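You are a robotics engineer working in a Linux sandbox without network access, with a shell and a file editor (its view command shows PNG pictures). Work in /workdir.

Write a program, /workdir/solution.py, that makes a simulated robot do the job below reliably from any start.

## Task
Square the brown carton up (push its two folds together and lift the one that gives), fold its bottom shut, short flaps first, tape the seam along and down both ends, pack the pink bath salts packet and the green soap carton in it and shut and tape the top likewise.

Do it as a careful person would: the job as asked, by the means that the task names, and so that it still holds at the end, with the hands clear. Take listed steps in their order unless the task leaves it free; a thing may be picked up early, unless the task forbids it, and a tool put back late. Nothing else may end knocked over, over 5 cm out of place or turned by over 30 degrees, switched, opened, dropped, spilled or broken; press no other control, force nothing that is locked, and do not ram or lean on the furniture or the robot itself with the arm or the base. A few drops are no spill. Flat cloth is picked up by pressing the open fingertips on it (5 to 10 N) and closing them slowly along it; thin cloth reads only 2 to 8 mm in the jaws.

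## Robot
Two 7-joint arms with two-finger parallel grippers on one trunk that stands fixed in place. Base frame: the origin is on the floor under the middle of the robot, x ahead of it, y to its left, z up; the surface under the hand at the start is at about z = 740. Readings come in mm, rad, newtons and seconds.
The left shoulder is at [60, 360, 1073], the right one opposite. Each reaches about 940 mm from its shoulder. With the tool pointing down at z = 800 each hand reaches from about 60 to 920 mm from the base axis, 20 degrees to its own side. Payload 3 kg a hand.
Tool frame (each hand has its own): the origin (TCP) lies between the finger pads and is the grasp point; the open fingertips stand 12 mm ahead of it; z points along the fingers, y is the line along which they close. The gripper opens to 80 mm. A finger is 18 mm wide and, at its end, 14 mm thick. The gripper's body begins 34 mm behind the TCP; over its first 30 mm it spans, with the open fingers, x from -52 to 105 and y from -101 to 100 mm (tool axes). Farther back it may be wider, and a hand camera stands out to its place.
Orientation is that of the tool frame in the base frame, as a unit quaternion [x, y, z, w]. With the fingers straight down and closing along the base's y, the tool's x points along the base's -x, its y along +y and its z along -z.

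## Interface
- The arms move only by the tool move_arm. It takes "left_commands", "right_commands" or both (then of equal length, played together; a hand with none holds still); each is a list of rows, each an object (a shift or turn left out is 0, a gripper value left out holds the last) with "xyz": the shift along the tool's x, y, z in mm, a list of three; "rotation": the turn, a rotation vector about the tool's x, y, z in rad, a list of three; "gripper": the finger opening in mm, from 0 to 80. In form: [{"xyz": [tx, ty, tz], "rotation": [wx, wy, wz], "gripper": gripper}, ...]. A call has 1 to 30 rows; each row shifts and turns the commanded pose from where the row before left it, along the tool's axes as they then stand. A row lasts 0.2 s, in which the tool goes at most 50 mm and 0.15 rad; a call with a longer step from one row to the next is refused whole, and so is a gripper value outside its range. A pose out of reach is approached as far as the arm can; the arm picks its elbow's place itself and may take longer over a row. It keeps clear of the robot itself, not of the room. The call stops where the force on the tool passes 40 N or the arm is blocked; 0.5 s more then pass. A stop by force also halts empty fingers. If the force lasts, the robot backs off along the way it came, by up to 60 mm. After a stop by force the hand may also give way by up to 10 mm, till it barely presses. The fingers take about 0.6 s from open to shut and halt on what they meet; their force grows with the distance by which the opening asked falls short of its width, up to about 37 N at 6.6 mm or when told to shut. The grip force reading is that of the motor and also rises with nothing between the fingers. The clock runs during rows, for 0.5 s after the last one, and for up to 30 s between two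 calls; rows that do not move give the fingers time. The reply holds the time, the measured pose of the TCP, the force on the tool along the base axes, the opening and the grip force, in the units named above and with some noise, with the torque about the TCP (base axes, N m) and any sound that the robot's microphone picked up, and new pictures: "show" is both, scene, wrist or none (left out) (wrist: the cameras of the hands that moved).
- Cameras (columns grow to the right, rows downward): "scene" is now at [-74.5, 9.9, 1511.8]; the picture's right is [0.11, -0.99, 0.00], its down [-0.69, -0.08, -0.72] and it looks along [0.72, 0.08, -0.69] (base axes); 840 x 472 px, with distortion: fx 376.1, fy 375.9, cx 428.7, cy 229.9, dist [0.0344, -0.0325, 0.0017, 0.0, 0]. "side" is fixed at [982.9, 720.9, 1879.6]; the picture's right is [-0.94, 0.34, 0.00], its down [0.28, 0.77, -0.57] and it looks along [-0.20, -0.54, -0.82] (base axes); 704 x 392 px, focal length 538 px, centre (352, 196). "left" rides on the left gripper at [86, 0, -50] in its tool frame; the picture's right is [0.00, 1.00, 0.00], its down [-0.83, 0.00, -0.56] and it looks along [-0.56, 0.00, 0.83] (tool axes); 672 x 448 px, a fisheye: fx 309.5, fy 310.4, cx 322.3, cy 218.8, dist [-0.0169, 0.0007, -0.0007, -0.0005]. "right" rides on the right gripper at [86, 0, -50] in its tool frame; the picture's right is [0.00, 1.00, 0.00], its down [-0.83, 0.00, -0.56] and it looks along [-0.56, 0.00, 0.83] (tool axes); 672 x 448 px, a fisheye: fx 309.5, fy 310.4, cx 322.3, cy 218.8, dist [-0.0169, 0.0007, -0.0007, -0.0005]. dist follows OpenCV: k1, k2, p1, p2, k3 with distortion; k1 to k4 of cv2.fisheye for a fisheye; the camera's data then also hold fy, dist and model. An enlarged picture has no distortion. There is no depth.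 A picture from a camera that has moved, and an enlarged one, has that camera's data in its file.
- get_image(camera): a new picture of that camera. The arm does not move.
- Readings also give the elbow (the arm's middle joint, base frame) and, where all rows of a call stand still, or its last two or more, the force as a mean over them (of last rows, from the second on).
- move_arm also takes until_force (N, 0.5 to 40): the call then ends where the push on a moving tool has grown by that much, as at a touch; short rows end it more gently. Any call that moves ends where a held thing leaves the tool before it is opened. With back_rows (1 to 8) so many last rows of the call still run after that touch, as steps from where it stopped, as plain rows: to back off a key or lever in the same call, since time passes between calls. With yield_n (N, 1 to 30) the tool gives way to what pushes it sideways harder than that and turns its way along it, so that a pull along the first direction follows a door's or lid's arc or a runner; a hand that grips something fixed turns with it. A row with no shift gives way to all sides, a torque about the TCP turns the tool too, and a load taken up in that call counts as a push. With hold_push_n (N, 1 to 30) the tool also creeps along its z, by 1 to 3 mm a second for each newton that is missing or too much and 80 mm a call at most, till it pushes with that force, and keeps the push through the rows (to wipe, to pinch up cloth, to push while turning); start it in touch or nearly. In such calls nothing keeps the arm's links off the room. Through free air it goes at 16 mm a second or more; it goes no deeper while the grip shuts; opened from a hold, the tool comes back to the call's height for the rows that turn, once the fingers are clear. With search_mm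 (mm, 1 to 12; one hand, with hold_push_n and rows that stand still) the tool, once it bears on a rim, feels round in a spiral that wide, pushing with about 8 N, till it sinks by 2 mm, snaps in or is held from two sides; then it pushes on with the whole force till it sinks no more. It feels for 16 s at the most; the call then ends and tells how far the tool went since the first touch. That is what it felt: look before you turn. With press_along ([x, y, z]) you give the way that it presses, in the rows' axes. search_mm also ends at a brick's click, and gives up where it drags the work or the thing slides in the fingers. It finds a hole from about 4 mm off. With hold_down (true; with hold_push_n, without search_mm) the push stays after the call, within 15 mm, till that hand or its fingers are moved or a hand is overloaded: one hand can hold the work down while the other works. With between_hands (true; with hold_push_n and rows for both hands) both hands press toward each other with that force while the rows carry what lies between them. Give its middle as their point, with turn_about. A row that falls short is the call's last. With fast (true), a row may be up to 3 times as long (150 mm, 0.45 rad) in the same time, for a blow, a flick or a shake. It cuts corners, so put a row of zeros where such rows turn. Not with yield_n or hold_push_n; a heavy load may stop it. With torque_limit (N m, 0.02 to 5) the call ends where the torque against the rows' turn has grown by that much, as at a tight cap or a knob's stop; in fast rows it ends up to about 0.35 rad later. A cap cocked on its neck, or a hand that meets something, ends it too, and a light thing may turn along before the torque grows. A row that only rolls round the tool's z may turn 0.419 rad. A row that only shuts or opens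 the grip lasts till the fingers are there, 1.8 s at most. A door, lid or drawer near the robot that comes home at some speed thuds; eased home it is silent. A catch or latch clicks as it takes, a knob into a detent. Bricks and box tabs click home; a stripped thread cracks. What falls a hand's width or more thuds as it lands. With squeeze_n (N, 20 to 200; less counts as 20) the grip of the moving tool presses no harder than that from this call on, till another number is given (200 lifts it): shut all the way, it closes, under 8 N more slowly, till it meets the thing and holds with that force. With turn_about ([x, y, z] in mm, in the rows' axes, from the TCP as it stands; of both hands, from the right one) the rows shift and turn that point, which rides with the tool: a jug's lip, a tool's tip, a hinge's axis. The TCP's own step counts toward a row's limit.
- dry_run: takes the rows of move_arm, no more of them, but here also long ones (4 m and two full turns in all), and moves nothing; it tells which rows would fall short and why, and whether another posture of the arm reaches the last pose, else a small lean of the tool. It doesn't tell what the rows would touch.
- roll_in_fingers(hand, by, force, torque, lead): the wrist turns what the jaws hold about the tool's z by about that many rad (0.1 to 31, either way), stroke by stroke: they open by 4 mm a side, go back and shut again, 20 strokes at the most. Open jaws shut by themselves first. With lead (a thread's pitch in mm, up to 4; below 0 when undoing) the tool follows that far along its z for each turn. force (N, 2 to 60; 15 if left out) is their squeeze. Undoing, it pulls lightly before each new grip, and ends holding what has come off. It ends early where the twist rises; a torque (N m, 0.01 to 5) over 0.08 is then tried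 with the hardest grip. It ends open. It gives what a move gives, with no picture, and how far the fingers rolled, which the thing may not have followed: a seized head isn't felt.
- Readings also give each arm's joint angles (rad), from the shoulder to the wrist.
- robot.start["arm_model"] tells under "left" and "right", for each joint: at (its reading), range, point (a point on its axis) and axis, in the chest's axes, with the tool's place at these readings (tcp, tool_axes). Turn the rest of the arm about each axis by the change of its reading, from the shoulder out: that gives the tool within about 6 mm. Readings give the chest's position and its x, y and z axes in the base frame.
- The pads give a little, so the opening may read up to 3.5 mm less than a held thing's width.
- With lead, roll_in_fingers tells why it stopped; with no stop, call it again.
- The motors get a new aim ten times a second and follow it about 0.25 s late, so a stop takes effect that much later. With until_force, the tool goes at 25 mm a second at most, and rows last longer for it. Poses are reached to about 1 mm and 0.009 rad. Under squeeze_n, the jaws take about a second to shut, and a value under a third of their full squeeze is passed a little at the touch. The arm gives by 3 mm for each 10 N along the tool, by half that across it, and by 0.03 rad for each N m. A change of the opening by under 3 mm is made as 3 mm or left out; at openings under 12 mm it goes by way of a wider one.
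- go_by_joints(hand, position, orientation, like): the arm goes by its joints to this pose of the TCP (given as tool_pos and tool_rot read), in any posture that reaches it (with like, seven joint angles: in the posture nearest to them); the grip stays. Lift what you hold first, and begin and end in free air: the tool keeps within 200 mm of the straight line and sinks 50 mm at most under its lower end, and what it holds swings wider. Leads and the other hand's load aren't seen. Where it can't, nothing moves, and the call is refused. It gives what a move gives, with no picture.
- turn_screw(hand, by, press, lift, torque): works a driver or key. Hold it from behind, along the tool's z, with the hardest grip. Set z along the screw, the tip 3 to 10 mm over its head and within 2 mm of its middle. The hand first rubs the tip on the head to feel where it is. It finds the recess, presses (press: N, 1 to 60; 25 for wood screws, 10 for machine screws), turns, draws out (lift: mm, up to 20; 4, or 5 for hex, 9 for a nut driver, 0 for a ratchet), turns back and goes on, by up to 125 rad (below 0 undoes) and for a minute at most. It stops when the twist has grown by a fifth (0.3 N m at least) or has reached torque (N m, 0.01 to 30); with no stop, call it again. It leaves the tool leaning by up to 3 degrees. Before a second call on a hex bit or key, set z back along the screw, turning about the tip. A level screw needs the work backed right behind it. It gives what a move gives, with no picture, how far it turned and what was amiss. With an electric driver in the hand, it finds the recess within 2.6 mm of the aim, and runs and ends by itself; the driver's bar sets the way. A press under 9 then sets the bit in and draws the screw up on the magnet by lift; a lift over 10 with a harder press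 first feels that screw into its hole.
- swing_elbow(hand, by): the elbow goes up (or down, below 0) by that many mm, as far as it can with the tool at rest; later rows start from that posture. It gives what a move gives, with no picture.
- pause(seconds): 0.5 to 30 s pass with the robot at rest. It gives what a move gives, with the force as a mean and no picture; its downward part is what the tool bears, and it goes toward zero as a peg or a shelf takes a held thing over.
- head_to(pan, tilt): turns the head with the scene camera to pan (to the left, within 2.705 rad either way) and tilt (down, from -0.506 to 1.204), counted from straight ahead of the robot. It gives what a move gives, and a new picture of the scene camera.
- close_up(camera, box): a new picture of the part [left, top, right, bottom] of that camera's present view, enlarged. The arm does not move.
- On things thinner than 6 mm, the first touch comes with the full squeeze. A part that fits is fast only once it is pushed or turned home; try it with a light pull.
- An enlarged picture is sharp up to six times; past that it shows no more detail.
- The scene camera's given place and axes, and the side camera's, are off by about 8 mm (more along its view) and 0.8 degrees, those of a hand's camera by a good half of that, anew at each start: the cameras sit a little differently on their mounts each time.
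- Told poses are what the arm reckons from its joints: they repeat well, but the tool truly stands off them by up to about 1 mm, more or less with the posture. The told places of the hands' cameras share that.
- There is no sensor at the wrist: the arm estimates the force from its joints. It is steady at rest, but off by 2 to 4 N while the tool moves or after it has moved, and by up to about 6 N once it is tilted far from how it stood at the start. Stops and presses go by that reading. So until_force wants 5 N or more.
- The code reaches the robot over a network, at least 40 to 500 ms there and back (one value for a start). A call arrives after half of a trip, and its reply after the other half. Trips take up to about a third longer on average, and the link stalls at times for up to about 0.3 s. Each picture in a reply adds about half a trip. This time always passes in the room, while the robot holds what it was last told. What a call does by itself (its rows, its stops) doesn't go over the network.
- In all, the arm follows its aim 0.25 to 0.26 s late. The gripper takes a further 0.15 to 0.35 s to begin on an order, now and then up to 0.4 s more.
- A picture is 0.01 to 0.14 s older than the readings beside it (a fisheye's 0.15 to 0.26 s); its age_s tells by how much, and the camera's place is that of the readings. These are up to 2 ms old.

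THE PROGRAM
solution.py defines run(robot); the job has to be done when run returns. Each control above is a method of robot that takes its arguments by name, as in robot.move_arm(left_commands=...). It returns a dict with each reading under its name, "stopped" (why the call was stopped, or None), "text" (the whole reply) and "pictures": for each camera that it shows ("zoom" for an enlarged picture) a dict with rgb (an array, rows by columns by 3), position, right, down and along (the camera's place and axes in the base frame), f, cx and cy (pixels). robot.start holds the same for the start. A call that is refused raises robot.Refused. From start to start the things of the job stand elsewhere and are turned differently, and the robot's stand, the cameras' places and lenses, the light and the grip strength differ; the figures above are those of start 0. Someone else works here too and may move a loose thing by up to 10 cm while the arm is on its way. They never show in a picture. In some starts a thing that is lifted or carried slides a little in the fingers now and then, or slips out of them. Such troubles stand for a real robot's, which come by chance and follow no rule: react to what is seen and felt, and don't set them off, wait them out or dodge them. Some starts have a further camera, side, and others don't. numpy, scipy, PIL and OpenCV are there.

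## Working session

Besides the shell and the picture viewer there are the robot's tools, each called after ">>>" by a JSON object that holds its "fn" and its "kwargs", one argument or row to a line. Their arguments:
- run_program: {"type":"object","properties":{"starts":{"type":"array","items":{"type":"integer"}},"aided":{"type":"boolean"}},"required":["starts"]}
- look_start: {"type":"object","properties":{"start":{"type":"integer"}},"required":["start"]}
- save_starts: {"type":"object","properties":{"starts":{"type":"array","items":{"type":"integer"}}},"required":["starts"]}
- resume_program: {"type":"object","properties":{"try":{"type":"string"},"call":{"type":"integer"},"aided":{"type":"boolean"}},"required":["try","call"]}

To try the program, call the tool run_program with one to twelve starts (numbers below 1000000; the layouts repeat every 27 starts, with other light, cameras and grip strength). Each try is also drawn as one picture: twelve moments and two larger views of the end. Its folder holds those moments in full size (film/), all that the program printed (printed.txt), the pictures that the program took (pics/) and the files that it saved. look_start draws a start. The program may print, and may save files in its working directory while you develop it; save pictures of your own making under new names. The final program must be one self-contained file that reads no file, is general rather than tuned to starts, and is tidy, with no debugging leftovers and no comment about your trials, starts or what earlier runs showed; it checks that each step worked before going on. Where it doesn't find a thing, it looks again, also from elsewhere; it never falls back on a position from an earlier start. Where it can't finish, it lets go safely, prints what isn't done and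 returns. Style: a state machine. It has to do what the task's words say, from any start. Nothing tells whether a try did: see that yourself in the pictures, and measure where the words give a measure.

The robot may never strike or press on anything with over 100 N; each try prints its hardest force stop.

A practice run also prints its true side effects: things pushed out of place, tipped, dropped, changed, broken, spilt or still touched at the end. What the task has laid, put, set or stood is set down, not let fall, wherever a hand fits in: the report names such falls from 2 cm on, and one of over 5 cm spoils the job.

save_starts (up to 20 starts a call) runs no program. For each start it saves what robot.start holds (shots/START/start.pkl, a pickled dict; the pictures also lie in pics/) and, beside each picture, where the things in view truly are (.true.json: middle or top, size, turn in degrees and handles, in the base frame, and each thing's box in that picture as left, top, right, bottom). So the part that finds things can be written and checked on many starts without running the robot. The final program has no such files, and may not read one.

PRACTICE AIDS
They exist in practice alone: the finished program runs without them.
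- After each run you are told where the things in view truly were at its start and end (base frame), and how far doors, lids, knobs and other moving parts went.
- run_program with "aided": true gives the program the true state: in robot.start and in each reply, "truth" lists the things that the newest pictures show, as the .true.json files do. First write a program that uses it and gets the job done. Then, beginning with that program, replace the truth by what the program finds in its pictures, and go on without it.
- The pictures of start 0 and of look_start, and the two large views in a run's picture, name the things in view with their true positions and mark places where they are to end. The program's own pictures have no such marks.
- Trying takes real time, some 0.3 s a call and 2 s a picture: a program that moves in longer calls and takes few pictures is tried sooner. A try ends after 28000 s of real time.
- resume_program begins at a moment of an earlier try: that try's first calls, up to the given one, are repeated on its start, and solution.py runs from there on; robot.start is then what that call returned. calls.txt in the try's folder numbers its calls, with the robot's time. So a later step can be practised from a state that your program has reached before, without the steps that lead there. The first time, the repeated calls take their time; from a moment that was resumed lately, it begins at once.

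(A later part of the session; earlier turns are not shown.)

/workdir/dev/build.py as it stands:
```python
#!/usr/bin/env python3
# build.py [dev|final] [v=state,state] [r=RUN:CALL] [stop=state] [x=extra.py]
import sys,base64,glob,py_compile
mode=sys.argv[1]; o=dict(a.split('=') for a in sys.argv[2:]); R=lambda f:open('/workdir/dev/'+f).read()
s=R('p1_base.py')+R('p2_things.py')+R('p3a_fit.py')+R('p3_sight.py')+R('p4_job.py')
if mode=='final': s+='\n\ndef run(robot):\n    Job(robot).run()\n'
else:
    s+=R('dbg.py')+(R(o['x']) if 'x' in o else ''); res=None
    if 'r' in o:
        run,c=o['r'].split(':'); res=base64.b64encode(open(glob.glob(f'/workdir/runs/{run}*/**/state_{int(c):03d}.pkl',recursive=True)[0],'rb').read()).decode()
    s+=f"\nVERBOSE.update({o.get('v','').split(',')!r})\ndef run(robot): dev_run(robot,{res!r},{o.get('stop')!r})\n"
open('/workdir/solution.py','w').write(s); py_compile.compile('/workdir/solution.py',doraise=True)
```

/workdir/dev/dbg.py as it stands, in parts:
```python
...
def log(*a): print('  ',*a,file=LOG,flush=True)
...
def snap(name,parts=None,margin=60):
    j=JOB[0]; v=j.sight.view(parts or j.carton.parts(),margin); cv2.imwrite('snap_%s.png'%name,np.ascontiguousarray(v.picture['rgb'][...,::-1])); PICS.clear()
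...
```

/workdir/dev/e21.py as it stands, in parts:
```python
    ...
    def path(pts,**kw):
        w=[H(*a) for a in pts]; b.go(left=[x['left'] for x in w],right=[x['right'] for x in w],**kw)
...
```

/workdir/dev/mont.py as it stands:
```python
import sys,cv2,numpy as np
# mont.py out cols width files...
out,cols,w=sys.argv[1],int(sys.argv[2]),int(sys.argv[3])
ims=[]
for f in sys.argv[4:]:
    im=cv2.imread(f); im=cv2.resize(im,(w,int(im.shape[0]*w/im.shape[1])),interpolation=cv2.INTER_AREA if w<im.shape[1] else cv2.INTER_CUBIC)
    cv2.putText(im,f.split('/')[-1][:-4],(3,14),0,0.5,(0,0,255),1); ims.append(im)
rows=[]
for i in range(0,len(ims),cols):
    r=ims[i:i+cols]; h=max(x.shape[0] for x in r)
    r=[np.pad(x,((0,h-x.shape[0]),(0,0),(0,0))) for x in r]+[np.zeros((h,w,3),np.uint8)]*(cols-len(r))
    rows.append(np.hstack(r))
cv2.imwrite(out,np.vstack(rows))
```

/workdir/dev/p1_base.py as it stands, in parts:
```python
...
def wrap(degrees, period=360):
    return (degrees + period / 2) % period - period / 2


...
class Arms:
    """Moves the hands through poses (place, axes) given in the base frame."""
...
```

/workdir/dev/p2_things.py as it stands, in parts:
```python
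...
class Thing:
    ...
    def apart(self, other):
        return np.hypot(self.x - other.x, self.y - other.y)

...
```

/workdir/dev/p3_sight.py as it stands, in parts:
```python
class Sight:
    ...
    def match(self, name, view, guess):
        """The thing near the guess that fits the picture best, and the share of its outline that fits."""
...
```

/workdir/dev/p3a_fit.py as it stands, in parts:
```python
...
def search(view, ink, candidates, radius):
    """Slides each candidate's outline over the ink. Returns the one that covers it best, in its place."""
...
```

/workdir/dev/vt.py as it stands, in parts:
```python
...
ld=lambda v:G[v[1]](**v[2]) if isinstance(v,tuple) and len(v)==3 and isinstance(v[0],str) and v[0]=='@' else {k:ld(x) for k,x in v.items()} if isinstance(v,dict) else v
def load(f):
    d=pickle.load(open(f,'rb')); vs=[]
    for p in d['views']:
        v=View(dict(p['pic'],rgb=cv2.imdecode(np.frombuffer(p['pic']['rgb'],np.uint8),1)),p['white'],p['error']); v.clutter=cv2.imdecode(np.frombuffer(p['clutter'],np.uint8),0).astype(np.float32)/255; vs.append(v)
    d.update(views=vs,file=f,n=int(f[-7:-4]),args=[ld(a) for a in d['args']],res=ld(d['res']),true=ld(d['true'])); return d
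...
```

```bash
cd /workdir/dev; cat p1_base.py
```

```text
"""Square a flat carton up, tape its bottom, pack two packets in it and tape its top.

Lengths are in mm and angles in degrees unless said otherwise; places are in the base frame.
"""
from collections import Counter
from copy import copy
from dataclasses import dataclass, replace
from functools import partial

import cv2
import numpy as np
from scipy.spatial.transform import Rotation

# ---------------------------------------------------------------- measures

TABLE = 740.0
BOARD = 3.5                         # thickness of the cardboard
LENGTH, WIDTH, HEIGHT = 210.0, 150.0, 101.0     # the carton, inside its creases
FLAP = 76.2                         # from its crease to its edge
END = LENGTH / 2 + BOARD            # middle of the carton to the outside of an end wall
SIDE = WIDTH / 2 + BOARD            # ... and of a long wall
PACKETS = {'pink': (105.0, 52.0, 42.0), 'green': (90.0, 54.0, 32.0)}

# The tape gun's frame: x to its nose, z up while it lies on its side plate.
GUN_MIDDLE = 29.0                   # height of that frame's origin over the table
GUN_GRASP = np.array([-36.0, -16.5, 0.0])
GUN_TAIL = 100.0                    # from that grasp back to the last one that the handle allows
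GUN_ROLLER = np.array([141.0, -51.0, 0.0])
ROLLER_RADIUS = 12.0
BLADE = np.array([-11.0, 25.0])     # from the roller's axis

X, Y, Z = np.eye(3)
HANDS = ('left', 'right')
FINGERTIP = 12.0                    # ahead of the tool's origin

# Headings of the carton's seam: across the robot for the short flaps and for packing,
# nearly straight ahead for the long flaps and for taping.
ACROSS, AHEAD = -90.0, -20.0

# Arm postures without the last joint: hand from above, and hand from the side.
FROM_ABOVE = {'left': (0.3, 0.2, 0.0, 2.0, 0.0, 1.0), 'right': (0.2, 0.3, 0.0, 1.9, 0.0, 0.9)}
FROM_SIDE = {'left': (0.1, 0.9, 0.3, 1.7, 1.8, 1.2), 'right': (-0.2, 0.8, 0.0, 1.9, 1.4, 1.7)}
AT_REST = {'left': (0.2, -0.6, 0.0, 2.6, 0.0, 1.1), 'right': (-0.5, -0.5, 0.0, 2.5, 0.0, 1.1)}
PARKED = {'left': np.array([400.0, 430.0, 1100.0]), 'right': np.array([400.0, -560.0, 1100.0])}


class Trouble(Exception):
    """A step did not go as it should."""


class Slip(Trouble):
    """What a hand held has left it."""


# ---------------------------------------------------------------- geometry

def vec(*values):
    return np.array(values, float)


def unit(v):
    return v / np.linalg.norm(v)


def cos(degrees):
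    return np.cos(np.radians(degrees))


def sin(degrees):
    return np.sin(np.radians(degrees))


def heading(degrees):
    return vec(cos(degrees), sin(degrees), 0)


def bearing(v):
    return np.degrees(np.arctan2(v[1], v[0]))


def wrap(degrees, period=360):
    return (degrees + period / 2) % period - period / 2


def rot(axis, degrees):
    return Rotation.from_rotvec(unit(axis) * np.radians(degrees)).as_matrix()


def frame(z, x):
    """Tool axes with the fingers along z and the camera toward x."""
    z = unit(z)
    x = unit(x - z * (x @ z))
    return np.column_stack([x, np.cross(z, x), z])


def pitched(toward, pitch, camera_up=True):
    """Tool axes pointing in a level direction, dipped by pitch, the fingers side by side."""
    up = Z * cos(pitch) + toward * sin(pitch)
    return frame(toward * cos(pitch) - Z * sin(pitch), up if camera_up else -up)


def touching(point, axes, part):
    """The pose with these axes that puts a part of the tool at a point."""
    return point - axes @ part, axes


def shifted(pose, by):
    return pose[0] + by, pose[1]


def backed(pose, by):
    """The pose drawn back along the fingers."""
    return shifted(pose, -pose[1][:, 2] * by)


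def within(pose, other):
    """The other pose in this one's frame."""
    return pose[1].T @ (other[0] - pose[0]), pose[1].T @ other[1]


def placed(parts, pose):
    return [part @ pose[1].T + pose[0] for part in parts]


# ---------------------------------------------------------------- arms

class Kinematics:
    """One arm, from the joint axes that the robot tells."""

    def __init__(self, model, chest, chest_axes):
        self.zero = vec(*model['at'])
        self.low, self.high = np.array(model['range']).T
        self.points = np.array(model['point']) @ chest_axes + chest
        self.axes = np.array([unit(vec(*a)) for a in model['axis']]) @ chest_axes
        self.tcp = vec(*model['tcp']) @ chest_axes + chest
        self.tool = Rotation.from_matrix((np.array(model['tool_axes']) @ chest_axes).T).as_matrix()

    def forward(self, q):
        """The tool's place and axes, and each joint's place and axis."""
        turn, shift, points, axes = np.eye(3), np.zeros(3), [], []
        joints = Rotation.from_rotvec(self.axes * (q - self.zero)[:, None]).as_matrix()
        for joint, point, axis in zip(joints, self.points, self.axes):
            points.append(turn @ point + shift)
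            axes.append(turn @ axis)
            shift = shift + turn @ (point - joint @ point)
            turn = turn @ joint
        return turn @ self.tcp + shift, turn @ self.tool, np.array(points), np.array(axes)

    def inverse(self, pose, q):
        """Joint angles near q that reach the pose, or None."""
        for i in range(60):
            place, turn, points, axes = self.forward(q)
            error = np.r_[(pose[0] - place) / 300, Rotation.from_matrix(pose[1] @ turn.T).as_rotvec()]
            if np.linalg.norm(error) < 1e-3 and i >= 8:
                break
            jacobian = np.vstack([np.cross(axes, place - points).T / 300, axes.T])
            step = jacobian.T @ np.linalg.solve(jacobian @ jacobian.T + 1e-3 * np.eye(6), error)
            if i < 50:
                inward = 0.02 / (q - self.low + 0.05) ** 2 - 0.02 / (self.high - q + 0.05) ** 2
                step += (np.eye(7) - np.linalg.pinv(jacobian) @ jacobian) @ np.clip(inward, -0.2, 0.2)
            q = np.clip(q + step * min(1, 0.4 / np.abs(step).max()), self.low + 0.02, self.high - 0.02)
        return q if np.linalg.norm(error) < 5e-3 else None

    def solve(self, pose, posture):
        """Joint angles that reach the pose in about this posture, or None."""
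        seeds = [vec(*posture, roll) for roll in np.linspace(self.low[6] + 0.2, self.high[6] - 0.2, 9)]
        seed = max(seeds, key=lambda q: np.trace(self.forward(q)[1].T @ pose[1]))
        return self.inverse(pose, seed)

    def margin(self, pose, posture):
        """How far, in rad, the joints stay from their limits at this pose; below 0 if it is out of reach."""
        q = self.solve(pose, posture)
        return -1.0 if q is None else np.minimum(q - self.low, self.high - q).min()


class Arms:
    """Moves the hands through poses (place, axes) given in the base frame."""

    def __init__(self, robot):
        self.robot = robot
        self.readings = robot.start
        self.aims = {}      # the commanded poses, which differ from the measured ones under load
        self.held = dict.fromkeys(HANDS, 0)     # the width of what each hand has gripped
        chest, axes = vec(*robot.start['chest position']), np.array(robot.start['chest axes'], float)
        self.model = {h: Kinematics(robot.start['arm_model'][h], chest, axes) for h in HANDS}

    def call(self, control, **arguments):
        try:
            reply = getattr(self.robot, control)(**arguments)
        except self.robot.Refused as refusal:
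            raise Trouble(f'{control} was refused: {refusal}')
        if 'left_tool_pos' in reply:
            self.readings = reply
        return reply

    def pose(self, hand):
        return (vec(*self.readings[hand + '_tool_pos']),
                Rotation.from_quat(self.readings[hand + '_tool_rot']).as_matrix())

    def joints(self, hand):
        return vec(*self.readings[hand + '_joint angles'])

    def opening(self, hand):
        return self.readings[hand + '_opening']

    def margin(self, hand, pose):
        return self.model[hand].margin(pose, FROM_ABOVE[hand])

    def is_parked(self, hand):
        return np.linalg.norm(self.pose(hand)[0] - PARKED[hand]) < 10

    def go(self, step=40, turn=0.14, opening=None, rest=0, loaded=False, **options):
        """Moves left= and right= in step through a pose or a list of poses each.

        loaded: go on from the commanded pose, so that a push already made is kept.
        """
        ways = {h: options.pop(h) for h in HANDS if h in options}
        ways = {h: way if isinstance(way, list) else [way] for h, way in ways.items()}
        at = {h: self.aims[h] if loaded and h in self.aims else self.pose(h) for h in ways}
        rows = {h: [] for h in ways}
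        for goals in zip(*ways.values()):
            legs = {h: (goal[0] - at[h][0], Rotation.from_matrix(at[h][1].T @ goal[1]).as_rotvec())
                    for h, goal in zip(ways, goals)}
            count = int(np.ceil(max(max(np.linalg.norm(shift) / step, np.linalg.norm(spin) / turn, 1e-6)
                                    for shift, spin in legs.values())))
            for (h, (shift, spin)), goal in zip(legs.items(), goals):
                axes = at[h][1]
                for _ in range(count):
                    rows[h].append({'xyz': (axes.T @ shift / count).tolist(), 'rotation': (spin / count).tolist()})
                    axes = axes @ Rotation.from_rotvec(spin / count).as_matrix()
                at[h] = goal
        for h in ways:
            rows[h] += [{'xyz': [0, 0, 0]} for _ in range(rest)]
            if opening is not None:
                rows[h][0]['gripper'] = opening
        total = len(next(iter(rows.values())))
        for part in np.array_split(np.arange(total), int(np.ceil(total / 30))):
            reply = self.call('move_arm', **{h + '_commands': [rows[h][i] for i in part] for h in ways}, **options)
            if 'left the tool' in (reply['stopped'] or '') or any(self.opening(h) < 0.6 * self.held[h] for h in ways):
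                self.aims, self.held = {}, dict.fromkeys(HANDS, 0)
                raise Slip('the held thing has slipped out of the fingers')
            if reply['stopped']:
                self.aims = {}
                raise Trouble('the arm was stopped: ' + reply['stopped'])
        for h in ways:
            self.aims[h] = at[h]
            place, axes = self.pose(h)
            if (np.linalg.norm(place - at[h][0]) > 20
                    or Rotation.from_matrix(axes.T @ at[h][1]).magnitude() > 0.15):
                self.aims = {}
                raise Trouble(f'the {h} hand fell short of its aim')

    def follow(self, poses, **options):
        """Moves through a list of {hand: pose}."""
        self.go(**{h: [p[h] for p in poses] for h in poses[0]}, **options)

    def swing(self, posture, load=(), **options):
        """Moves left= and right= straight through free air, turning the way that the joints allow.

        load: parts, in the tool's frame, that are kept well over the table.
        """
        goals = {h: options.pop(h) for h in HANDS if h in options}
        ways = {}
        for h, goal in goals.items():
            model, start, place = self.model[h], self.joints(h), self.pose(h)[0]
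            end = model.solve(goal, posture[h])
            if end is None:
                raise Trouble(f'the {h} hand cannot reach its aim')
            way = [(place + (goal[0] - place) * f, model.forward(start + (end - start) * f)[1]) for f in (0.2, 0.4, 0.6, 0.8)]
            ways[h] = [shifted(pose, Z * max([0] + [TABLE + 50 - part[:, 2].min() for part in placed(load, pose)]))
                       for pose in (*way, goal)]
        self.go(**ways, **options)

    def raise_hands(self, by, *hands):
        self.go(**{h: shifted(self.pose(h), Z * by) for h in hands})

    def lower(self, hand, pose, leeway):
        """Sets a held thing down at a pose, or up to leeway above it if it bears sooner."""
        try:
            self.go(**{hand: pose}, step=6, rest=1, until_force=10)
        except Trouble as trouble:
            if isinstance(trouble, Slip) or np.linalg.norm(self.pose(hand)[0] - pose[0]) > leeway:
                raise

    def grip(self, hand, opening, squeeze=200):
        self.call('move_arm', **{hand + '_commands': [{'gripper': opening}]}, squeeze_n=squeeze)
        self.held[hand] = self.opening(hand) if opening == 0 else 0
        return self.opening(hand)

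    def park(self, *hands):
        """Takes hands that are in free air out of the head camera's way, with the elbows up."""
        goals = {h: (PARKED[h], frame(-Z, -X)) for h in hands or HANDS}
        away = {h: goal for h, goal in goals.items() if not self.is_parked(h)}
        if away:
            self.swing(FROM_ABOVE, **away)
        for hand, (place, axes) in goals.items():
            posture = self.model[hand].solve((place, axes), AT_REST[hand])
            if np.abs(self.joints(hand) - posture).max() > 0.3:
                self.call('go_by_joints', hand=hand, position=place.tolist(),
                          orientation=Rotation.from_matrix(axes).as_quat().tolist(), like=posture.tolist())
                self.aims.pop(hand, None)
```

```bash
cd /workdir/dev; cat > x10.py <<'E'

_go=Arms.go; K=[0]
def go2(self,*a,**k):
    try: return _go(self,*a,**k)
    finally:
        if STATE[0] in('tape_far_end','tape_seam','tape_near_end','cut_tape'):
            K[0]+=1; snap('%02d'%K[0],margin=70)
Arms.go=go2
E
./build.py dev r=077_start72:130 v=tape_far_end,tape_seam,tape_near_end,cut_tape stop=return_gun x=x10.py
```

```text
(no output)
```

>>> {"fn": "resume_program", "kwargs": {
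  "try": "077_start72",
  "call": 130,
  "aided": true
}}

```text
start 72: the program ran to its end; ended at 341 s after 75 calls; force stops 0; side effects: tape gun is still touched; picture: runs/078_start72/film.png
truly, at the start (base frame, mm): brown carton middle [589.0, -203.0, 742.0], turned -115.0 degrees; pink bath salts packet middle [650.0, 37.0, 761.0], turned -58.0 degrees; brown carton inside top [548.0, -184.0, 818.0], turned -115.0 degrees; green soap carton middle [549.0, 26.0, 756.0], turned -84.0 degrees; brown carton back wall middle [526.0, -339.0, 751.0], turned to 178.0 degrees (shut 90.0, open 0.0); brown carton right wall middle [513.0, -366.0, 744.0], turned to 2.0 degrees (shut 90.0, open 0.0); brown carton back bottom flap middle [445.0, -301.0, 751.0], turned to 0.0 degrees (shut 90.0, open 0.0); brown carton back top flap middle [606.0, -376.0, 751.0], turned to 0.0 degrees (shut 90.0, open 0.0); brown carton right bottom flap middle [436.0, -330.0, 744.0], turned to -0.0 degrees (shut 90.0, open 0.0); brown carton right top flap middle [590.0, -402.0, 744.0], turned to -0.0 degrees (shut 90.0, open 0.0); brown carton front bottom flap middle [508.0, -165.0, 742.0], turned to 0.0 degrees (shut 90.0, open 0.0); brown carton left wall middle [601.0, -175.0, 748.0], turned to 2.0 degrees (shut 90.0, open 0.0); brown carton front top flap middle [669.0, -240.0, 742.0], turned to 0.0 degrees (shut 90.0, open 0.0); brown carton left bottom flap middle [524.0, -140.0, 748.0], turned to 0.0 degrees (shut 90.0, open 0.0); red tape gun middle [624.0, -537.0, 769.0], turned 14.0 degrees; brown carton left top flap middle [678.0, -211.0, 748.0], turned to 0.0 degrees (shut 90.0, open 0.0)
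truly, at the end (base frame, mm): brown carton middle [657.0, -147.0, 866.0], turned -18.0 degrees; pink bath salts packet middle [640.0, 238.0, 761.0], turned 0.0 degrees; brown carton inside top [681.0, -74.0, 911.0], turned -18.0 degrees; green soap carton middle [496.0, 237.0, 756.0], turned 0.0 degrees; red tape gun middle [667.0, -291.0, 950.0], turned -23.0 degrees; brown carton back bottom flap middle [699.0, -39.0, 917.0], turned to 90.4 degrees (shut 90.0, open 0.0); brown carton left bottom flap middle [618.0, -55.0, 912.0], turned to 91.3 degrees (shut 90.0, open 0.0); brown carton back wall middle [710.0, -3.0, 866.0], turned to 92.5 degrees (shut 90.0, open 0.0); brown carton front bottom flap middle [669.0, -111.0, 917.0], turned to 90.3 degrees (shut 90.0, open 0.0); brown carton right bottom flap middle [749.0, -95.0, 912.0], turned to 91.3 degrees (shut 90.0, open 0.0); brown carton left wall middle [582.0, -41.0, 866.0], turned to 87.5 degrees (shut 90.0, open 0.0); brown carton front top flap middle [657.0, -146.0, 778.0], turned to 0.7 degrees (shut 90.0, open 0.0); brown carton right wall middle [785.0, -108.0, 866.0], turned to 87.5 degrees (shut 90.0, open 0.0); brown carton back top flap middle [710.0, -3.0, 778.0], turned to 0.7 degrees (shut 90.0, open 0.0); brown carton left top flap middle [582.0, -41.0, 782.0], turned to 0.0 degrees (shut 90.0, open 0.0); brown carton right top flap middle [785.0, -108.0, 782.0], turned to -0.0 degrees (shut 90.0, open 0.0)
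truly, parts that move: brown carton back wall turns from 90 (shut) to 0 (open) degrees: 178 at the start, 45 to 178 on the way, 92.5 at the end; brown carton right wall turns from 90 (shut) to 0 (open) degrees: 2 at the start, 2 to 135 on the way, 87.5 at the end; brown carton back bottom flap turns from 90 (shut) to 0 (open) degrees: 0 at the start, 0 to 90.4 on the way, 90.4 at the end; brown carton back top flap turns from 90 (shut) to 0 (open) degrees: 0 at the start, 0 to 3.2 on the way, 0.7 at the end; brown carton right bottom flap turns from 90 (shut) to 0 (open) degrees: -0 at the start, -0 to 159.5 on the way, 91.3 at the end; brown carton right top flap turns from 90 (shut) to 0 (open) degrees: -0 at the start, -0 to -0 on the way, -0 at the end; brown carton front bottom flap turns from 90 (shut) to 0 (open) degrees: 0 at the start, -1.7 to 90.4 on the way, 90.3 at the end; brown carton left wall turns from 90 (shut) to 0 (open) degrees: 2 at the start, 2 to 135 on the way, 87.5 at the end
The carton is packed, and taped at the bottom and the top.
```

```bash
cd /workdir/dev; cut -c1-170 ../runs/078_start72/log.txt | head -50
```

```text
tape_far_end #132 t253
   #133 R639,-279,980 F-1,0,-5 o22  | box 657,-145,866 -19.0  roller [ -50.1 -208.6 -116.8] Fr -1,-0,-5
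   #136 in_hand gun [ 1.7  0.  -0.8] -0.6 q0.78
   #138 find carton 686,-74 y-18.9 down c87 L44,45 S85,84 q0.98  | d 0.9,-0.7,0.1 c88 L42,44 S91,91
   #139 L664,-68,1061 F-3,2,4 o56  | box 657,-145,866 -19.0  roller [ -50.6 -212.2 -115.1] Fr -3,-0,-5
   #142 L665,-66,987 F-4,-1,3 o56  | box 657,-145,866 -19.0  roller [ -50.6 -212.  -115.2] Fr -3,-1,-6
   #145 L666,-68,933 F-0,-0,15 o54  | box 656,-146,866 -19.0  roller [ -50.6 -212.1 -115.1] Fr -3,-0,-6
   #148 R851,-130,1032 F-2,1,-5 o22  | box 656,-146,866 -19.0  roller [-139.4    0.7  -61.9] Fr -2,1,-5
   #151 R816,-119,1034 F4,-2,-5 o23  | box 656,-146,866 -19.0  roller [-108.8   -1.2  -61.8] Fr 4,-1,-5
   #154 R810,-117,1115 F-1,0,-5 o22  | box 656,-146,866 -19.0  roller [-96.5  -1.5  21.1] Fr -1,0,-5
   #157 R810,-117,1108 F-2,-0,3 o22  | box 656,-146,866 -19.0  roller [-96.1  -1.1  14.2] Fr -2,-1,3
tape_seam #159 t287
   #160 R781,-107,1109 F0,0,3 o22  | box 656,-146,866 -19.0  roller [-65.8  -1.1  12.2] Fr 0,1,3
   #163 L692,134,1045 F-1,-2,2 o56  | box 654,-145,866 -19.0  roller [-64.9  -0.5  12.2] Fr -3,0,4
   #166 R739,-92,1108 F-1,1,3 o22  | box 654,-145,866 -19.0  roller [-20.6  -0.5  11.9] Fr -1,1,3
   #170 glimpse carton 684,-74 y-18.7 down c87 L90,90 S90,90 q0.95  | d 1.9,-0.1,0.3 c88 L90,90 S91,91
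   #171 R560,-33,1079 F-1,0,-0 o22  | box 654,-146,866 -19.0  roller [34.2 -2.1  6.5] Fr -1,0,-0
   #173 R438,8,974 F-2,0,-3 o22  | box 654,-146,866 -19.0  roller [84.5 -2.3  6.2] Fr -2,-0,-3
   #176 L731,-75,986 F-5,-1,-0 o40  | box 654,-146,866 -19.0  roller [84.5 -2.3  6.3] Fr -2,0,-3
   #179 L731,-75,947 F-2,0,-1 o40  | box 654,-146,866 -19.0  roller [84.3 -2.1  6.2] Fr -1,-0,-2
   #182 L731,-75,934 F-4,0,15 o40  | box 654,-146,866 -19.0  roller [84.7 -2.3  6.4] Fr -2,0,-3
tape_near_end #184 t317
   #185 R399,21,961 F-2,-1,-5 o22  | box 654,-146,866 -19.0  roller [126.8  -1.9  -9.9] Fr -2,-1,-5
   #188 R420,15,932 F-12,6,-2 o22  | box 658,-147,866 -18.0  roller [117.5   0.9 -69.8] Fr -14,2,-2
cut_tape #190 t324
   #191 R497,-10,1029 F-2,2,-6 o22  | box 658,-147,866 -18.0  roller [129.   -1.6 -56. ] Fr -2,1,-6
   #194 R505,-11,1031 F-13,5,2 o22  | box 658,-147,866 -18.0  roller [125.6   0.8 -56.2] Fr -14,1,2
   #197 R485,-6,1034 F-2,1,-5 o22  | box 658,-147,866 -18.0  roller [142.9  -0.4 -51.9] Fr -2,-0,-5
   #200 R640,-281,978 F-2,1,-5 o22  | box 657,-147,866 -18.0  roller [ -50.4 -211.  -119.2] Fr -2,0,-5
   #203 L669,50,1033 F-1,0,-1 o40  | box 657,-147,866 -18.0  roller [ -49.5 -210.4 -118.6] Fr -1,-1,-5
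END #205 t340
```

View /workdir/runs/077_start72/film.png

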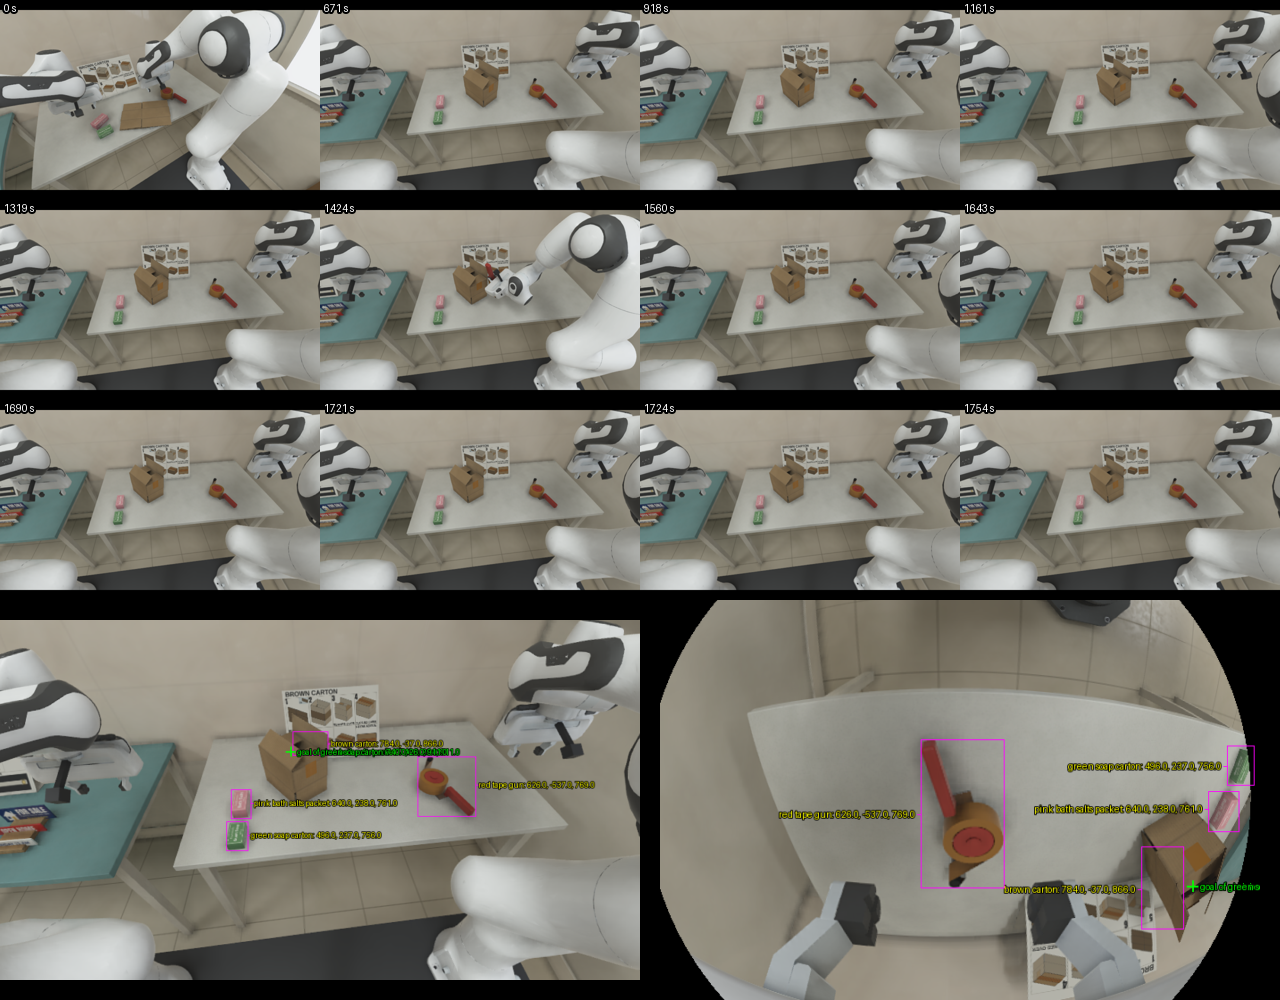

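```bash
cd /workdir/dev; ./build.py dev r=077_start72:141 v=tape_far_end,tape_seam,tape_near_end,cut_tape stop=return_gun x=x10.py
```

```text
(no output)
```

>>> {"fn": "resume_program", "kwargs": {
  "try": "077_start72",
  "call": 141,
  "aided": true
}}

```text
start 72: the program ran to its end; ended at 337 s after 48 calls; force stops 0; side effects: tape gun is still touched; picture: runs/079_start72/film.png
truly, at the start (base frame, mm): brown carton middle [589.0, -203.0, 742.0], turned -115.0 degrees; pink bath salts packet middle [650.0, 37.0, 761.0], turned -58.0 degrees; brown carton inside top [548.0, -184.0, 818.0], turned -115.0 degrees; green soap carton middle [549.0, 26.0, 756.0], turned -84.0 degrees; brown carton back wall middle [526.0, -339.0, 751.0], turned to 178.0 degrees (shut 90.0, open 0.0); brown carton right wall middle [513.0, -366.0, 744.0], turned to 2.0 degrees (shut 90.0, open 0.0); brown carton back bottom flap middle [445.0, -301.0, 751.0], turned to 0.0 degrees (shut 90.0, open 0.0); brown carton back top flap middle [606.0, -376.0, 751.0], turned to 0.0 degrees (shut 90.0, open 0.0); brown carton right bottom flap middle [436.0, -330.0, 744.0], turned to -0.0 degrees (shut 90.0, open 0.0); brown carton right top flap middle [590.0, -402.0, 744.0], turned to -0.0 degrees (shut 90.0, open 0.0); brown carton front bottom flap middle [508.0, -165.0, 742.0], turned to 0.0 degrees (shut 90.0, open 0.0); brown carton left wall middle [601.0, -175.0, 748.0], turned to 2.0 degrees (shut 90.0, open 0.0); brown carton front top flap middle [669.0, -240.0, 742.0], turned to 0.0 degrees (shut 90.0, open 0.0); brown carton left bottom flap middle [524.0, -140.0, 748.0], turned to 0.0 degrees (shut 90.0, open 0.0); red tape gun middle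 [624.0, -537.0, 769.0], turned 14.0 degrees; brown carton left top flap middle [678.0, -211.0, 748.0], turned to 0.0 degrees (shut 90.0, open 0.0)
truly, at the end (base frame, mm): brown carton middle [765.0, -165.0, 866.0], turned 47.0 degrees; pink bath salts packet middle [640.0, 238.0, 761.0], turned 0.0 degrees; brown carton inside top [709.0, -113.0, 911.0], turned 47.0 degrees; green soap carton middle [496.0, 237.0, 756.0], turned 0.0 degrees; red tape gun middle [674.0, -304.0, 953.0], turned 13.0 degrees; brown carton back bottom flap middle [675.0, -81.0, 941.0], turned to 51.5 degrees (shut 90.0, open 0.0); brown carton left bottom flap middle [663.0, -163.0, 912.0], turned to 91.5 degrees (shut 90.0, open 0.0); brown carton left wall middle [637.0, -191.0, 866.0], turned to 89.7 degrees (shut 90.0, open 0.0); brown carton right bottom flap middle [756.0, -63.0, 912.0], turned to 91.4 degrees (shut 90.0, open 0.0); brown carton front bottom flap middle [758.0, -159.0, 954.0], turned to 15.0 degrees (shut 90.0, open 0.0); brown carton back wall middle [653.0, -60.0, 866.0], turned to 90.3 degrees (shut 90.0, open 0.0); brown carton left top flap middle [637.0, -191.0, 782.0], turned to 0.0 degrees (shut 90.0, open 0.0); brown carton back top flap middle [653.0, -60.0, 778.0], turned to 0.0 degrees (shut 90.0, open 0.0); brown carton front top flap middle [765.0, -165.0, 778.0], turned to 1.4 degrees (shut 90.0, open 0.0); brown carton right top flap middle [782.0, -35.0, 782.0], turned to -0.0 degrees (shut 90.0, open 0.0); carton leaflet middle [993.0, -157.0, 873.0], turned -89.0 degrees
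truly, parts that move: brown carton back wall turns from 90 (shut) to 0 (open) degrees: 178 at the start, 87.6 to 178 on the way, 90.3 at the end; brown carton right wall turns from 90 (shut) to 0 (open) degrees: 2 at the start, 2 to 92.4 on the way, 92.4 at the end; brown carton back bottom flap turns from 90 (shut) to 0 (open) degrees: 0 at the start, 0 to 90.5 on the way, 51.5 at the end; brown carton back top flap turns from 90 (shut) to 0 (open) degrees: 0 at the start, -0.5 to 2 on the way, 0 at the end; brown carton right bottom flap turns from 90 (shut) to 0 (open) degrees: -0 at the start, -0 to 93.2 on the way, 91.4 at the end; brown carton right top flap turns from 90 (shut) to 0 (open) degrees: -0 at the start, -0 to -0 on the way, -0 at the end; brown carton front bottom flap turns from 90 (shut) to 0 (open) degrees: 0 at the start, 0 to 90.3 on the way, 15 at the end; brown carton left wall turns from 90 (shut) to 0 (open) degrees: 2 at the start, 2 to 92.4 on the way, 89.7 at the end
The carton is packed, and taped at the bottom and the top.
```

```bash
cd /workdir/dev; cut -c1-170 ../runs/079_start72/log.txt | head -50; python3 mont.py /tmp/a.png 4 400 ../runs/079_start72/snap_*.png
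```

```text
tape_seam #143 t282
   #144 R780,-105,1109 F-1,0,8 o22  | box 654,-165,866 -18.0  roller [-65.2   1.2  11.7] Fr -1,0,8
   #147 L693,135,1043 F-3,0,2 o56  | box 654,-165,866 -18.0  roller [-64.5   1.7  11.7] Fr -1,1,6
   #150 R739,-90,1109 F1,0,12 o22  | box 653,-166,866 -18.0  roller [-21.    1.6  11.7] Fr 1,1,12
   #154 glimpse carton 681,-94 y-17.1 down c87 L90,90 S90,90 q0.77  | d 1.1,-0.4,0.9 c87 L88,90 S91,91
   #155 R556,-54,1074 F-1,1,-0 o23  | box 653,-167,866 -18.0  roller [36.3  1.1  0.5] Fr -1,1,-0
   #157 R434,-17,969 F-1,1,-2 o23  | box 653,-166,866 -18.0  roller [84.3 -0.6 -0.9] Fr -1,0,-2
   #160 L727,-95,988 F-1,1,-1 o40  | box 653,-166,866 -18.0  roller [84.2 -0.6  0.1] Fr -1,0,-3
   #163 L728,-93,946 F-1,-0,0 o40  | box 653,-166,866 -18.0  roller [84.1 -0.5 -0. ] Fr -1,0,-3
   #166 L728,-94,934 F-4,1,14 o40  | box 653,-167,866 -18.0  roller [84.5 -1.1  0.1] Fr -1,0,-3
tape_near_end #168 t312
   #169 R394,-5,955 F-2,1,-4 o22  | box 653,-167,866 -18.0  roller [126.6  -0.3 -14.1] Fr -2,1,-4
   #172 R417,-12,927 F-10,4,-4 o22  | box 664,-170,866 -17.0  roller [115.1   0.7 -73.5] Fr -11,1,-4
cut_tape #174 t320
   #175 R494,-36,1024 F-3,2,-6 o22  | box 664,-170,866 -17.0  roller [128.    0.6 -60.4] Fr -4,1,-6
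   #178 R502,-36,1027 F-16,4,3 o22  | box 666,-170,866 -17.0  roller [124.9   3.3 -60.1] Fr -17,-1,3
   #181 R482,-33,1029 F-1,1,-5 o22  | box 666,-170,866 -17.0  roller [141.4   0.1 -56.7] Fr -1,0,-5
   #184 R645,-302,979 F-4,2,-5 o22  | box 769,-169,866 42.0  roller [ -48.7 -209.7 -119.3] Fr -4,1,-5
   #187 L664,26,1032 F-2,-1,-0 o40  | box 765,-165,866 47.0  roller [ -49.9 -209.5 -119.6] Fr -2,0,-4
END #189 t336
```

View /tmp/a.png

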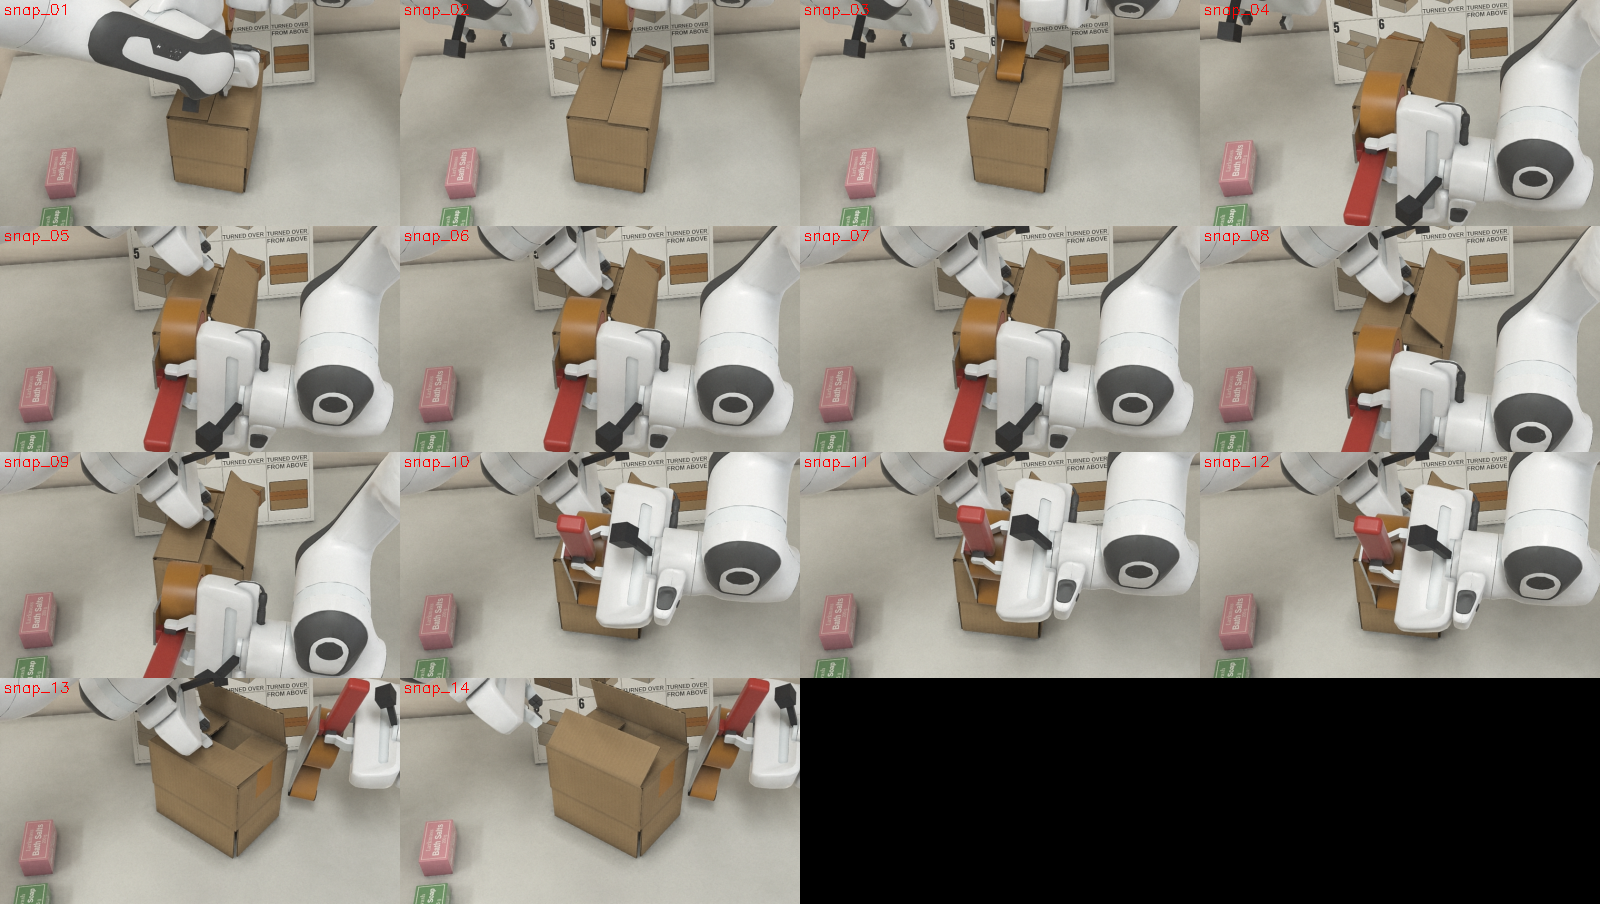

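```bash
cd /workdir; cat > solution.py <<'E'
def run(robot):
    r=robot.get_image(camera='scene')
    print([(t['centre'],t['yaw']) for t in r['truth'] if t['name']=='brown carton'], robot.start['left_tool_pos'], robot.start['left_force'])
E
```

```text
(no output)
```

>>> {"fn": "resume_program", "kwargs": {
  "try": "077_start72",
  "call": 136,
  "aided": true
}}

```text
start 72: the program ran to its end; ended at 264 s after 1 calls; force stops 0; side effects: carton front bottom is still touched; tape gun is still touched; picture: runs/080_start72/film.png
truly, at the start (base frame, mm): brown carton middle [589.0, -203.0, 742.0], turned -115.0 degrees; pink bath salts packet middle [650.0, 37.0, 761.0], turned -58.0 degrees; brown carton inside top [548.0, -184.0, 818.0], turned -115.0 degrees; green soap carton middle [549.0, 26.0, 756.0], turned -84.0 degrees; brown carton back wall middle [526.0, -339.0, 751.0], turned to 178.0 degrees (shut 90.0, open 0.0); brown carton right wall middle [513.0, -366.0, 744.0], turned to 2.0 degrees (shut 90.0, open 0.0); brown carton back bottom flap middle [445.0, -301.0, 751.0], turned to 0.0 degrees (shut 90.0, open 0.0); brown carton back top flap middle [606.0, -376.0, 751.0], turned to 0.0 degrees (shut 90.0, open 0.0); brown carton right bottom flap middle [436.0, -330.0, 744.0], turned to -0.0 degrees (shut 90.0, open 0.0); brown carton right top flap middle [590.0, -402.0, 744.0], turned to -0.0 degrees (shut 90.0, open 0.0); brown carton front bottom flap middle [508.0, -165.0, 742.0], turned to 0.0 degrees (shut 90.0, open 0.0); brown carton left wall middle [601.0, -175.0, 748.0], turned to 2.0 degrees (shut 90.0, open 0.0); brown carton front top flap middle [669.0, -240.0, 742.0], turned to 0.0 degrees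 (shut 90.0, open 0.0); brown carton left bottom flap middle [524.0, -140.0, 748.0], turned to 0.0 degrees (shut 90.0, open 0.0); red tape gun middle [624.0, -537.0, 769.0], turned 14.0 degrees; brown carton left top flap middle [678.0, -211.0, 748.0], turned to 0.0 degrees (shut 90.0, open 0.0)
truly, at the end (base frame, mm): brown carton middle [657.0, -147.0, 866.0], turned -19.0 degrees; pink bath salts packet middle [640.0, 238.0, 761.0], turned 0.0 degrees; brown carton inside top [681.0, -75.0, 911.0], turned -19.0 degrees; green soap carton middle [496.0, 237.0, 756.0], turned 0.0 degrees; red tape gun middle [666.0, -289.0, 953.0], turned -18.0 degrees; brown carton back bottom flap middle [704.0, -29.0, 944.0], turned to 44.3 degrees (shut 90.0, open 0.0); brown carton front bottom flap middle [665.0, -122.0, 945.0], turned to 43.2 degrees (shut 90.0, open 0.0); brown carton left bottom flap middle [619.0, -55.0, 912.0], turned to 91.3 degrees (shut 90.0, open 0.0); brown carton right bottom flap middle [750.0, -96.0, 912.0], turned to 91.3 degrees (shut 90.0, open 0.0); brown carton back wall middle [713.0, -4.0, 866.0], turned to 92.6 degrees (shut 90.0, open 0.0); brown carton left wall middle [584.0, -41.0, 866.0], turned to 87.4 degrees (shut 90.0, open 0.0); brown carton right wall middle [786.0, -110.0, 866.0], turned to 87.4 degrees (shut 90.0, open 0.0); brown carton left top flap middle [584.0, -41.0, 782.0], turned to 0.0 degrees (shut 90.0, open 0.0); brown carton back top flap middle [712.0, -5.0, 778.0], turned to 1.1 degrees (shut 90.0, open 0.0); brown carton front top flap middle [657.0, -147.0, 778.0], turned to 0.2 degrees (shut 90.0, open 0.0); brown carton right top flap middle [786.0, -110.0, 782.0], turned to -0.0 degrees (shut 90.0,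 open 0.0)
truly, parts that move: brown carton back wall turns from 90 (shut) to 0 (open) degrees: 178 at the start, 92.5 to 178 on the way, 92.6 at the end; brown carton right wall turns from 90 (shut) to 0 (open) degrees: 2 at the start, 2 to 87.5 on the way, 87.4 at the end; brown carton back bottom flap turns from 90 (shut) to 0 (open) degrees: 0 at the start, 0 to 44.3 on the way, 44.3 at the end; brown carton back top flap turns from 90 (shut) to 0 (open) degrees: 0 at the start, 0 to 2 on the way, 1.1 at the end; brown carton right bottom flap turns from 90 (shut) to 0 (open) degrees: -0 at the start, -0 to 91.3 on the way, 91.3 at the end; brown carton right top flap turns from 90 (shut) to 0 (open) degrees: -0 at the start, -0 to -0 on the way, -0 at the end; brown carton front bottom flap turns from 90 (shut) to 0 (open) degrees: 0 at the start, 0 to 43.2 on the way, 43.2 at the end; brown carton left wall turns from 90 (shut) to 0 (open) degrees: 2 at the start, 2 to 87.5 on the way, 87.4 at the end
[([657.0, -147.0, 866.0], -19.0)] [664.8, -66.3, 988.3] [-2.6, -0.8, 0.7]
```

```bash
cd /workdir/dev; cat > /tmp/v2.py <<'E'
import sys,re; sys.path.insert(0,'/workdir/dev')
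from vt import *
out=[]
for run in sorted(glob.glob('/workdir/runs/0[5-7]*')):
    if not os.path.exists(run+'/log.txt') or int(run.split('/')[-1][:3])<59: continue
    L=open(run+'/log.txt').read().split('\n'); st={}; cur=prev=''
    for l in L:
        m=re.match(r'(\w+) #(\d+)',l)
        if m and m[1]!='TROUBLE': prev,cur=cur,m[1]
        m=re.match(r'\s+#(\d+) (find|glimpse)',l)
        if m: st[int(m[1])]=(prev,cur)
    seen=set()
    for f in sorted(glob.glob(run+'/look_*.pkl')):
        try: d=pickle.load(open(f,'rb'))
        except Exception: continue
        if d['kind'] not in('find','glimpse') or d['res'] is None: continue
        a=[ld(x) for x in d['args']]; e=a[1] if d['kind']=='find' else a[0]; r=ld(d['true']) or ld(d['res']); n=int(f[-7:-4]); s=st.get(n,('',''))
        if s[1]=='survey' or 'recover' in s or s[1] in('square',): continue
        if e.apart(r)>15 and s not in seen:
            seen.add(s); out.append(f"{run.split('/')[-1]} #{n} {s[0]}>{s[1]} {a[0] if d['kind']=='find' else 'glimpse'} {r.x-e.x:.0f},{r.y-e.y:.0f},{wrap(r.yaw-e.yaw,180):.0f}")
print(len(out)); print('\n'.join(out[-70:]))
E
python3 /tmp/v2.py
```

```text
11
059_start16 #322 return_gun>check_tape gun 49,-8,2
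061_start16 #187 return_gun>check_tape gun 48,-5,-0
071_start62 #322 return_gun>check_tape gun 39,22,-1
071_start67 #58 clear_space>clear_space pink -1,23,-16
071_start67 #287 return_gun>check_tape gun 110,32,-1
077_start68 #161 return_gun>check_tape gun 54,19,0
077_start72 #146 tape_far_end>tape_seam glimpse -6,-20,1
077_start72 #170 return_gun>check_tape carton 26,-8,58
077_start72 #185 take_gun>tape_far_end carton -29,10,-83
077_start75 #146 return_gun>check_tape gun 49,17,0
079_start72 #154 >tape_seam glimpse -6,-20,1
```

```bash
cd /workdir/runs; for d in 059_* 06*_* 07[0-7]_*; do [ -f $d/log.txt ] && grep -h TROUBLE $d/log.txt | sed 's/#[0-9]*//; s/:[0-9]*//g' | cut -c9-110 | sort -u | sed "s/$/ @$d/"; done | awk -F'@' '{c[$1]++; r[$1]=r[$1]" "$2} END{for(k in c) print c[k],k,r[k]}' | sed 's/_start/s/g' | sort -rn | cut -c1-260; cat > /tmp/v3.py <<'E'
import sys,re; sys.path.insert(0,'/workdir/dev')
from vt import *
for run in sorted(glob.glob('/workdir/runs/0[5-7]*')):
    if not os.path.exists(run+'/log.txt') or int(run.split('/')[-1][:3])<57: continue
    s=int(run.split('start')[-1]); f=f'/workdir/shots/{s%27}/start.pkl'
    T={}
    for j in glob.glob(f'/workdir/shots/{s%27}/**/*.true.json',recursive=True):
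        x=json.load(open(j)); 
        for t in (x if isinstance(x,list) else x.get('things',[])): T[t['name']]=t
    L=open(run+'/log.txt').read().split('clear_space')[0]
    for nm,tn in(('gun','red tape gun'),('pink','pink bath salts packet'),('green','green soap carton')):
        m=re.search(r'find %s (-?\d+),(-?\d+)'%nm,L)
        if m and tn in T and L.startswith('survey'):
            c=T[tn]['centre']; d=np.hypot(int(m[1])-c[0],int(m[2])-c[1])
            if d>12: print(run.split('/')[-1],nm,round(d),end='; ')
E
python3 /tmp/v3.py | cut -c1-1500
```

```text
8 the gun has slid in the fingers  ['tape_far_end']   059s18 067s16 070s37 071s55 071s67 073s55 075s55 077s75
7 the held thing has slipped out of the fingers  ['tape_far_end', 'swing', 'go']   059s16 067s26 067s33 067s37 071s67 077s67 077s75
5 the roller does not meet the lid  ['tape_far_end']   071s62 071s67 072s55 077s68 077s72
5 the held thing has slipped out of the fingers  ['return_gun', 'swing', 'go']   059s1 059s16 067s49 071s60 071s67
4 the held thing has slipped out of the fingers  ['take_gun', 'go']   067s31 067s42 071s60 071s67
4 the held thing has slipped out of the fingers  ['clear_space', 'put_aside', 'swing']   059s1 067s37 067s42 071s60
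4 the arm was stopped stopped in row 5 (left hand) the force on the tool changed by as much as was asked   059s17 067s23 067s24 071s57
3 the held thing has slipped out of the fingers  ['pack', 'raise_hands', 'go']   071s60 077s67 077s71
2 the held thing has slipped out of the fingers  ['pack', 'swing', 'go']   067s42 077s67
2 the held thing has slipped out of the fingers  ['clear_space', 'put_aside', 'go']   071s60 077s70
2 the gun is not seen in the hand as it should be  ['tape_far_end', 'w', 'in_hand']   067s37 067s49
2 the fingers did not close on the pink packet  ['clear_space', 'pick']   067s33 077s70
2 the fingers did not close on the green packet  ['clear_space', 'pick']   077s67 077s74
2 dropped by hook  ['pack', 'sw2']   063s12 064s12
1 there is no way to take the green packet  ['pack', 'make_room']   077s67
1 the right hand cannot reach its aim  ['tape_far_end', 'swing']   077s72
1 the left hand cannot reach its aim  ['tape_far_end', 'swing']   077s72
1 the held thing has slipped out of the fingers  ['recover', 'let_go', 'w']   067s49
1 the held thing has slipped out of the fingers  ['recover', 'let_go', 'raise_hands']   067s16
1 the gun was not found  ['tu', 'w', 'find']   065s12
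1 the gun was not found  ['tu', 'tidy_up', 'w']   065s12
1 the green packet is not held by its middle  ['pack']   067s16
1 the fingers did not close on the green packet  ['pack', 'pick']   067s21
1 the arm was stopped stopped in row 5 (left hand) the force on the tool passed its limit at 40 N (the r   067s49
1 the arm was stopped stopped in row 4 (left hand) the force on the tool passed its limit at 40 N (the r   067s49
1 the arm was stopped stopped in row 3 (left hand) the force on the tool passed its limit at 40 N (the r   067s49
1 the arm was stopped stopped in row 2 (right hand) the force on the tool changed by as much as was aske   067s37
```

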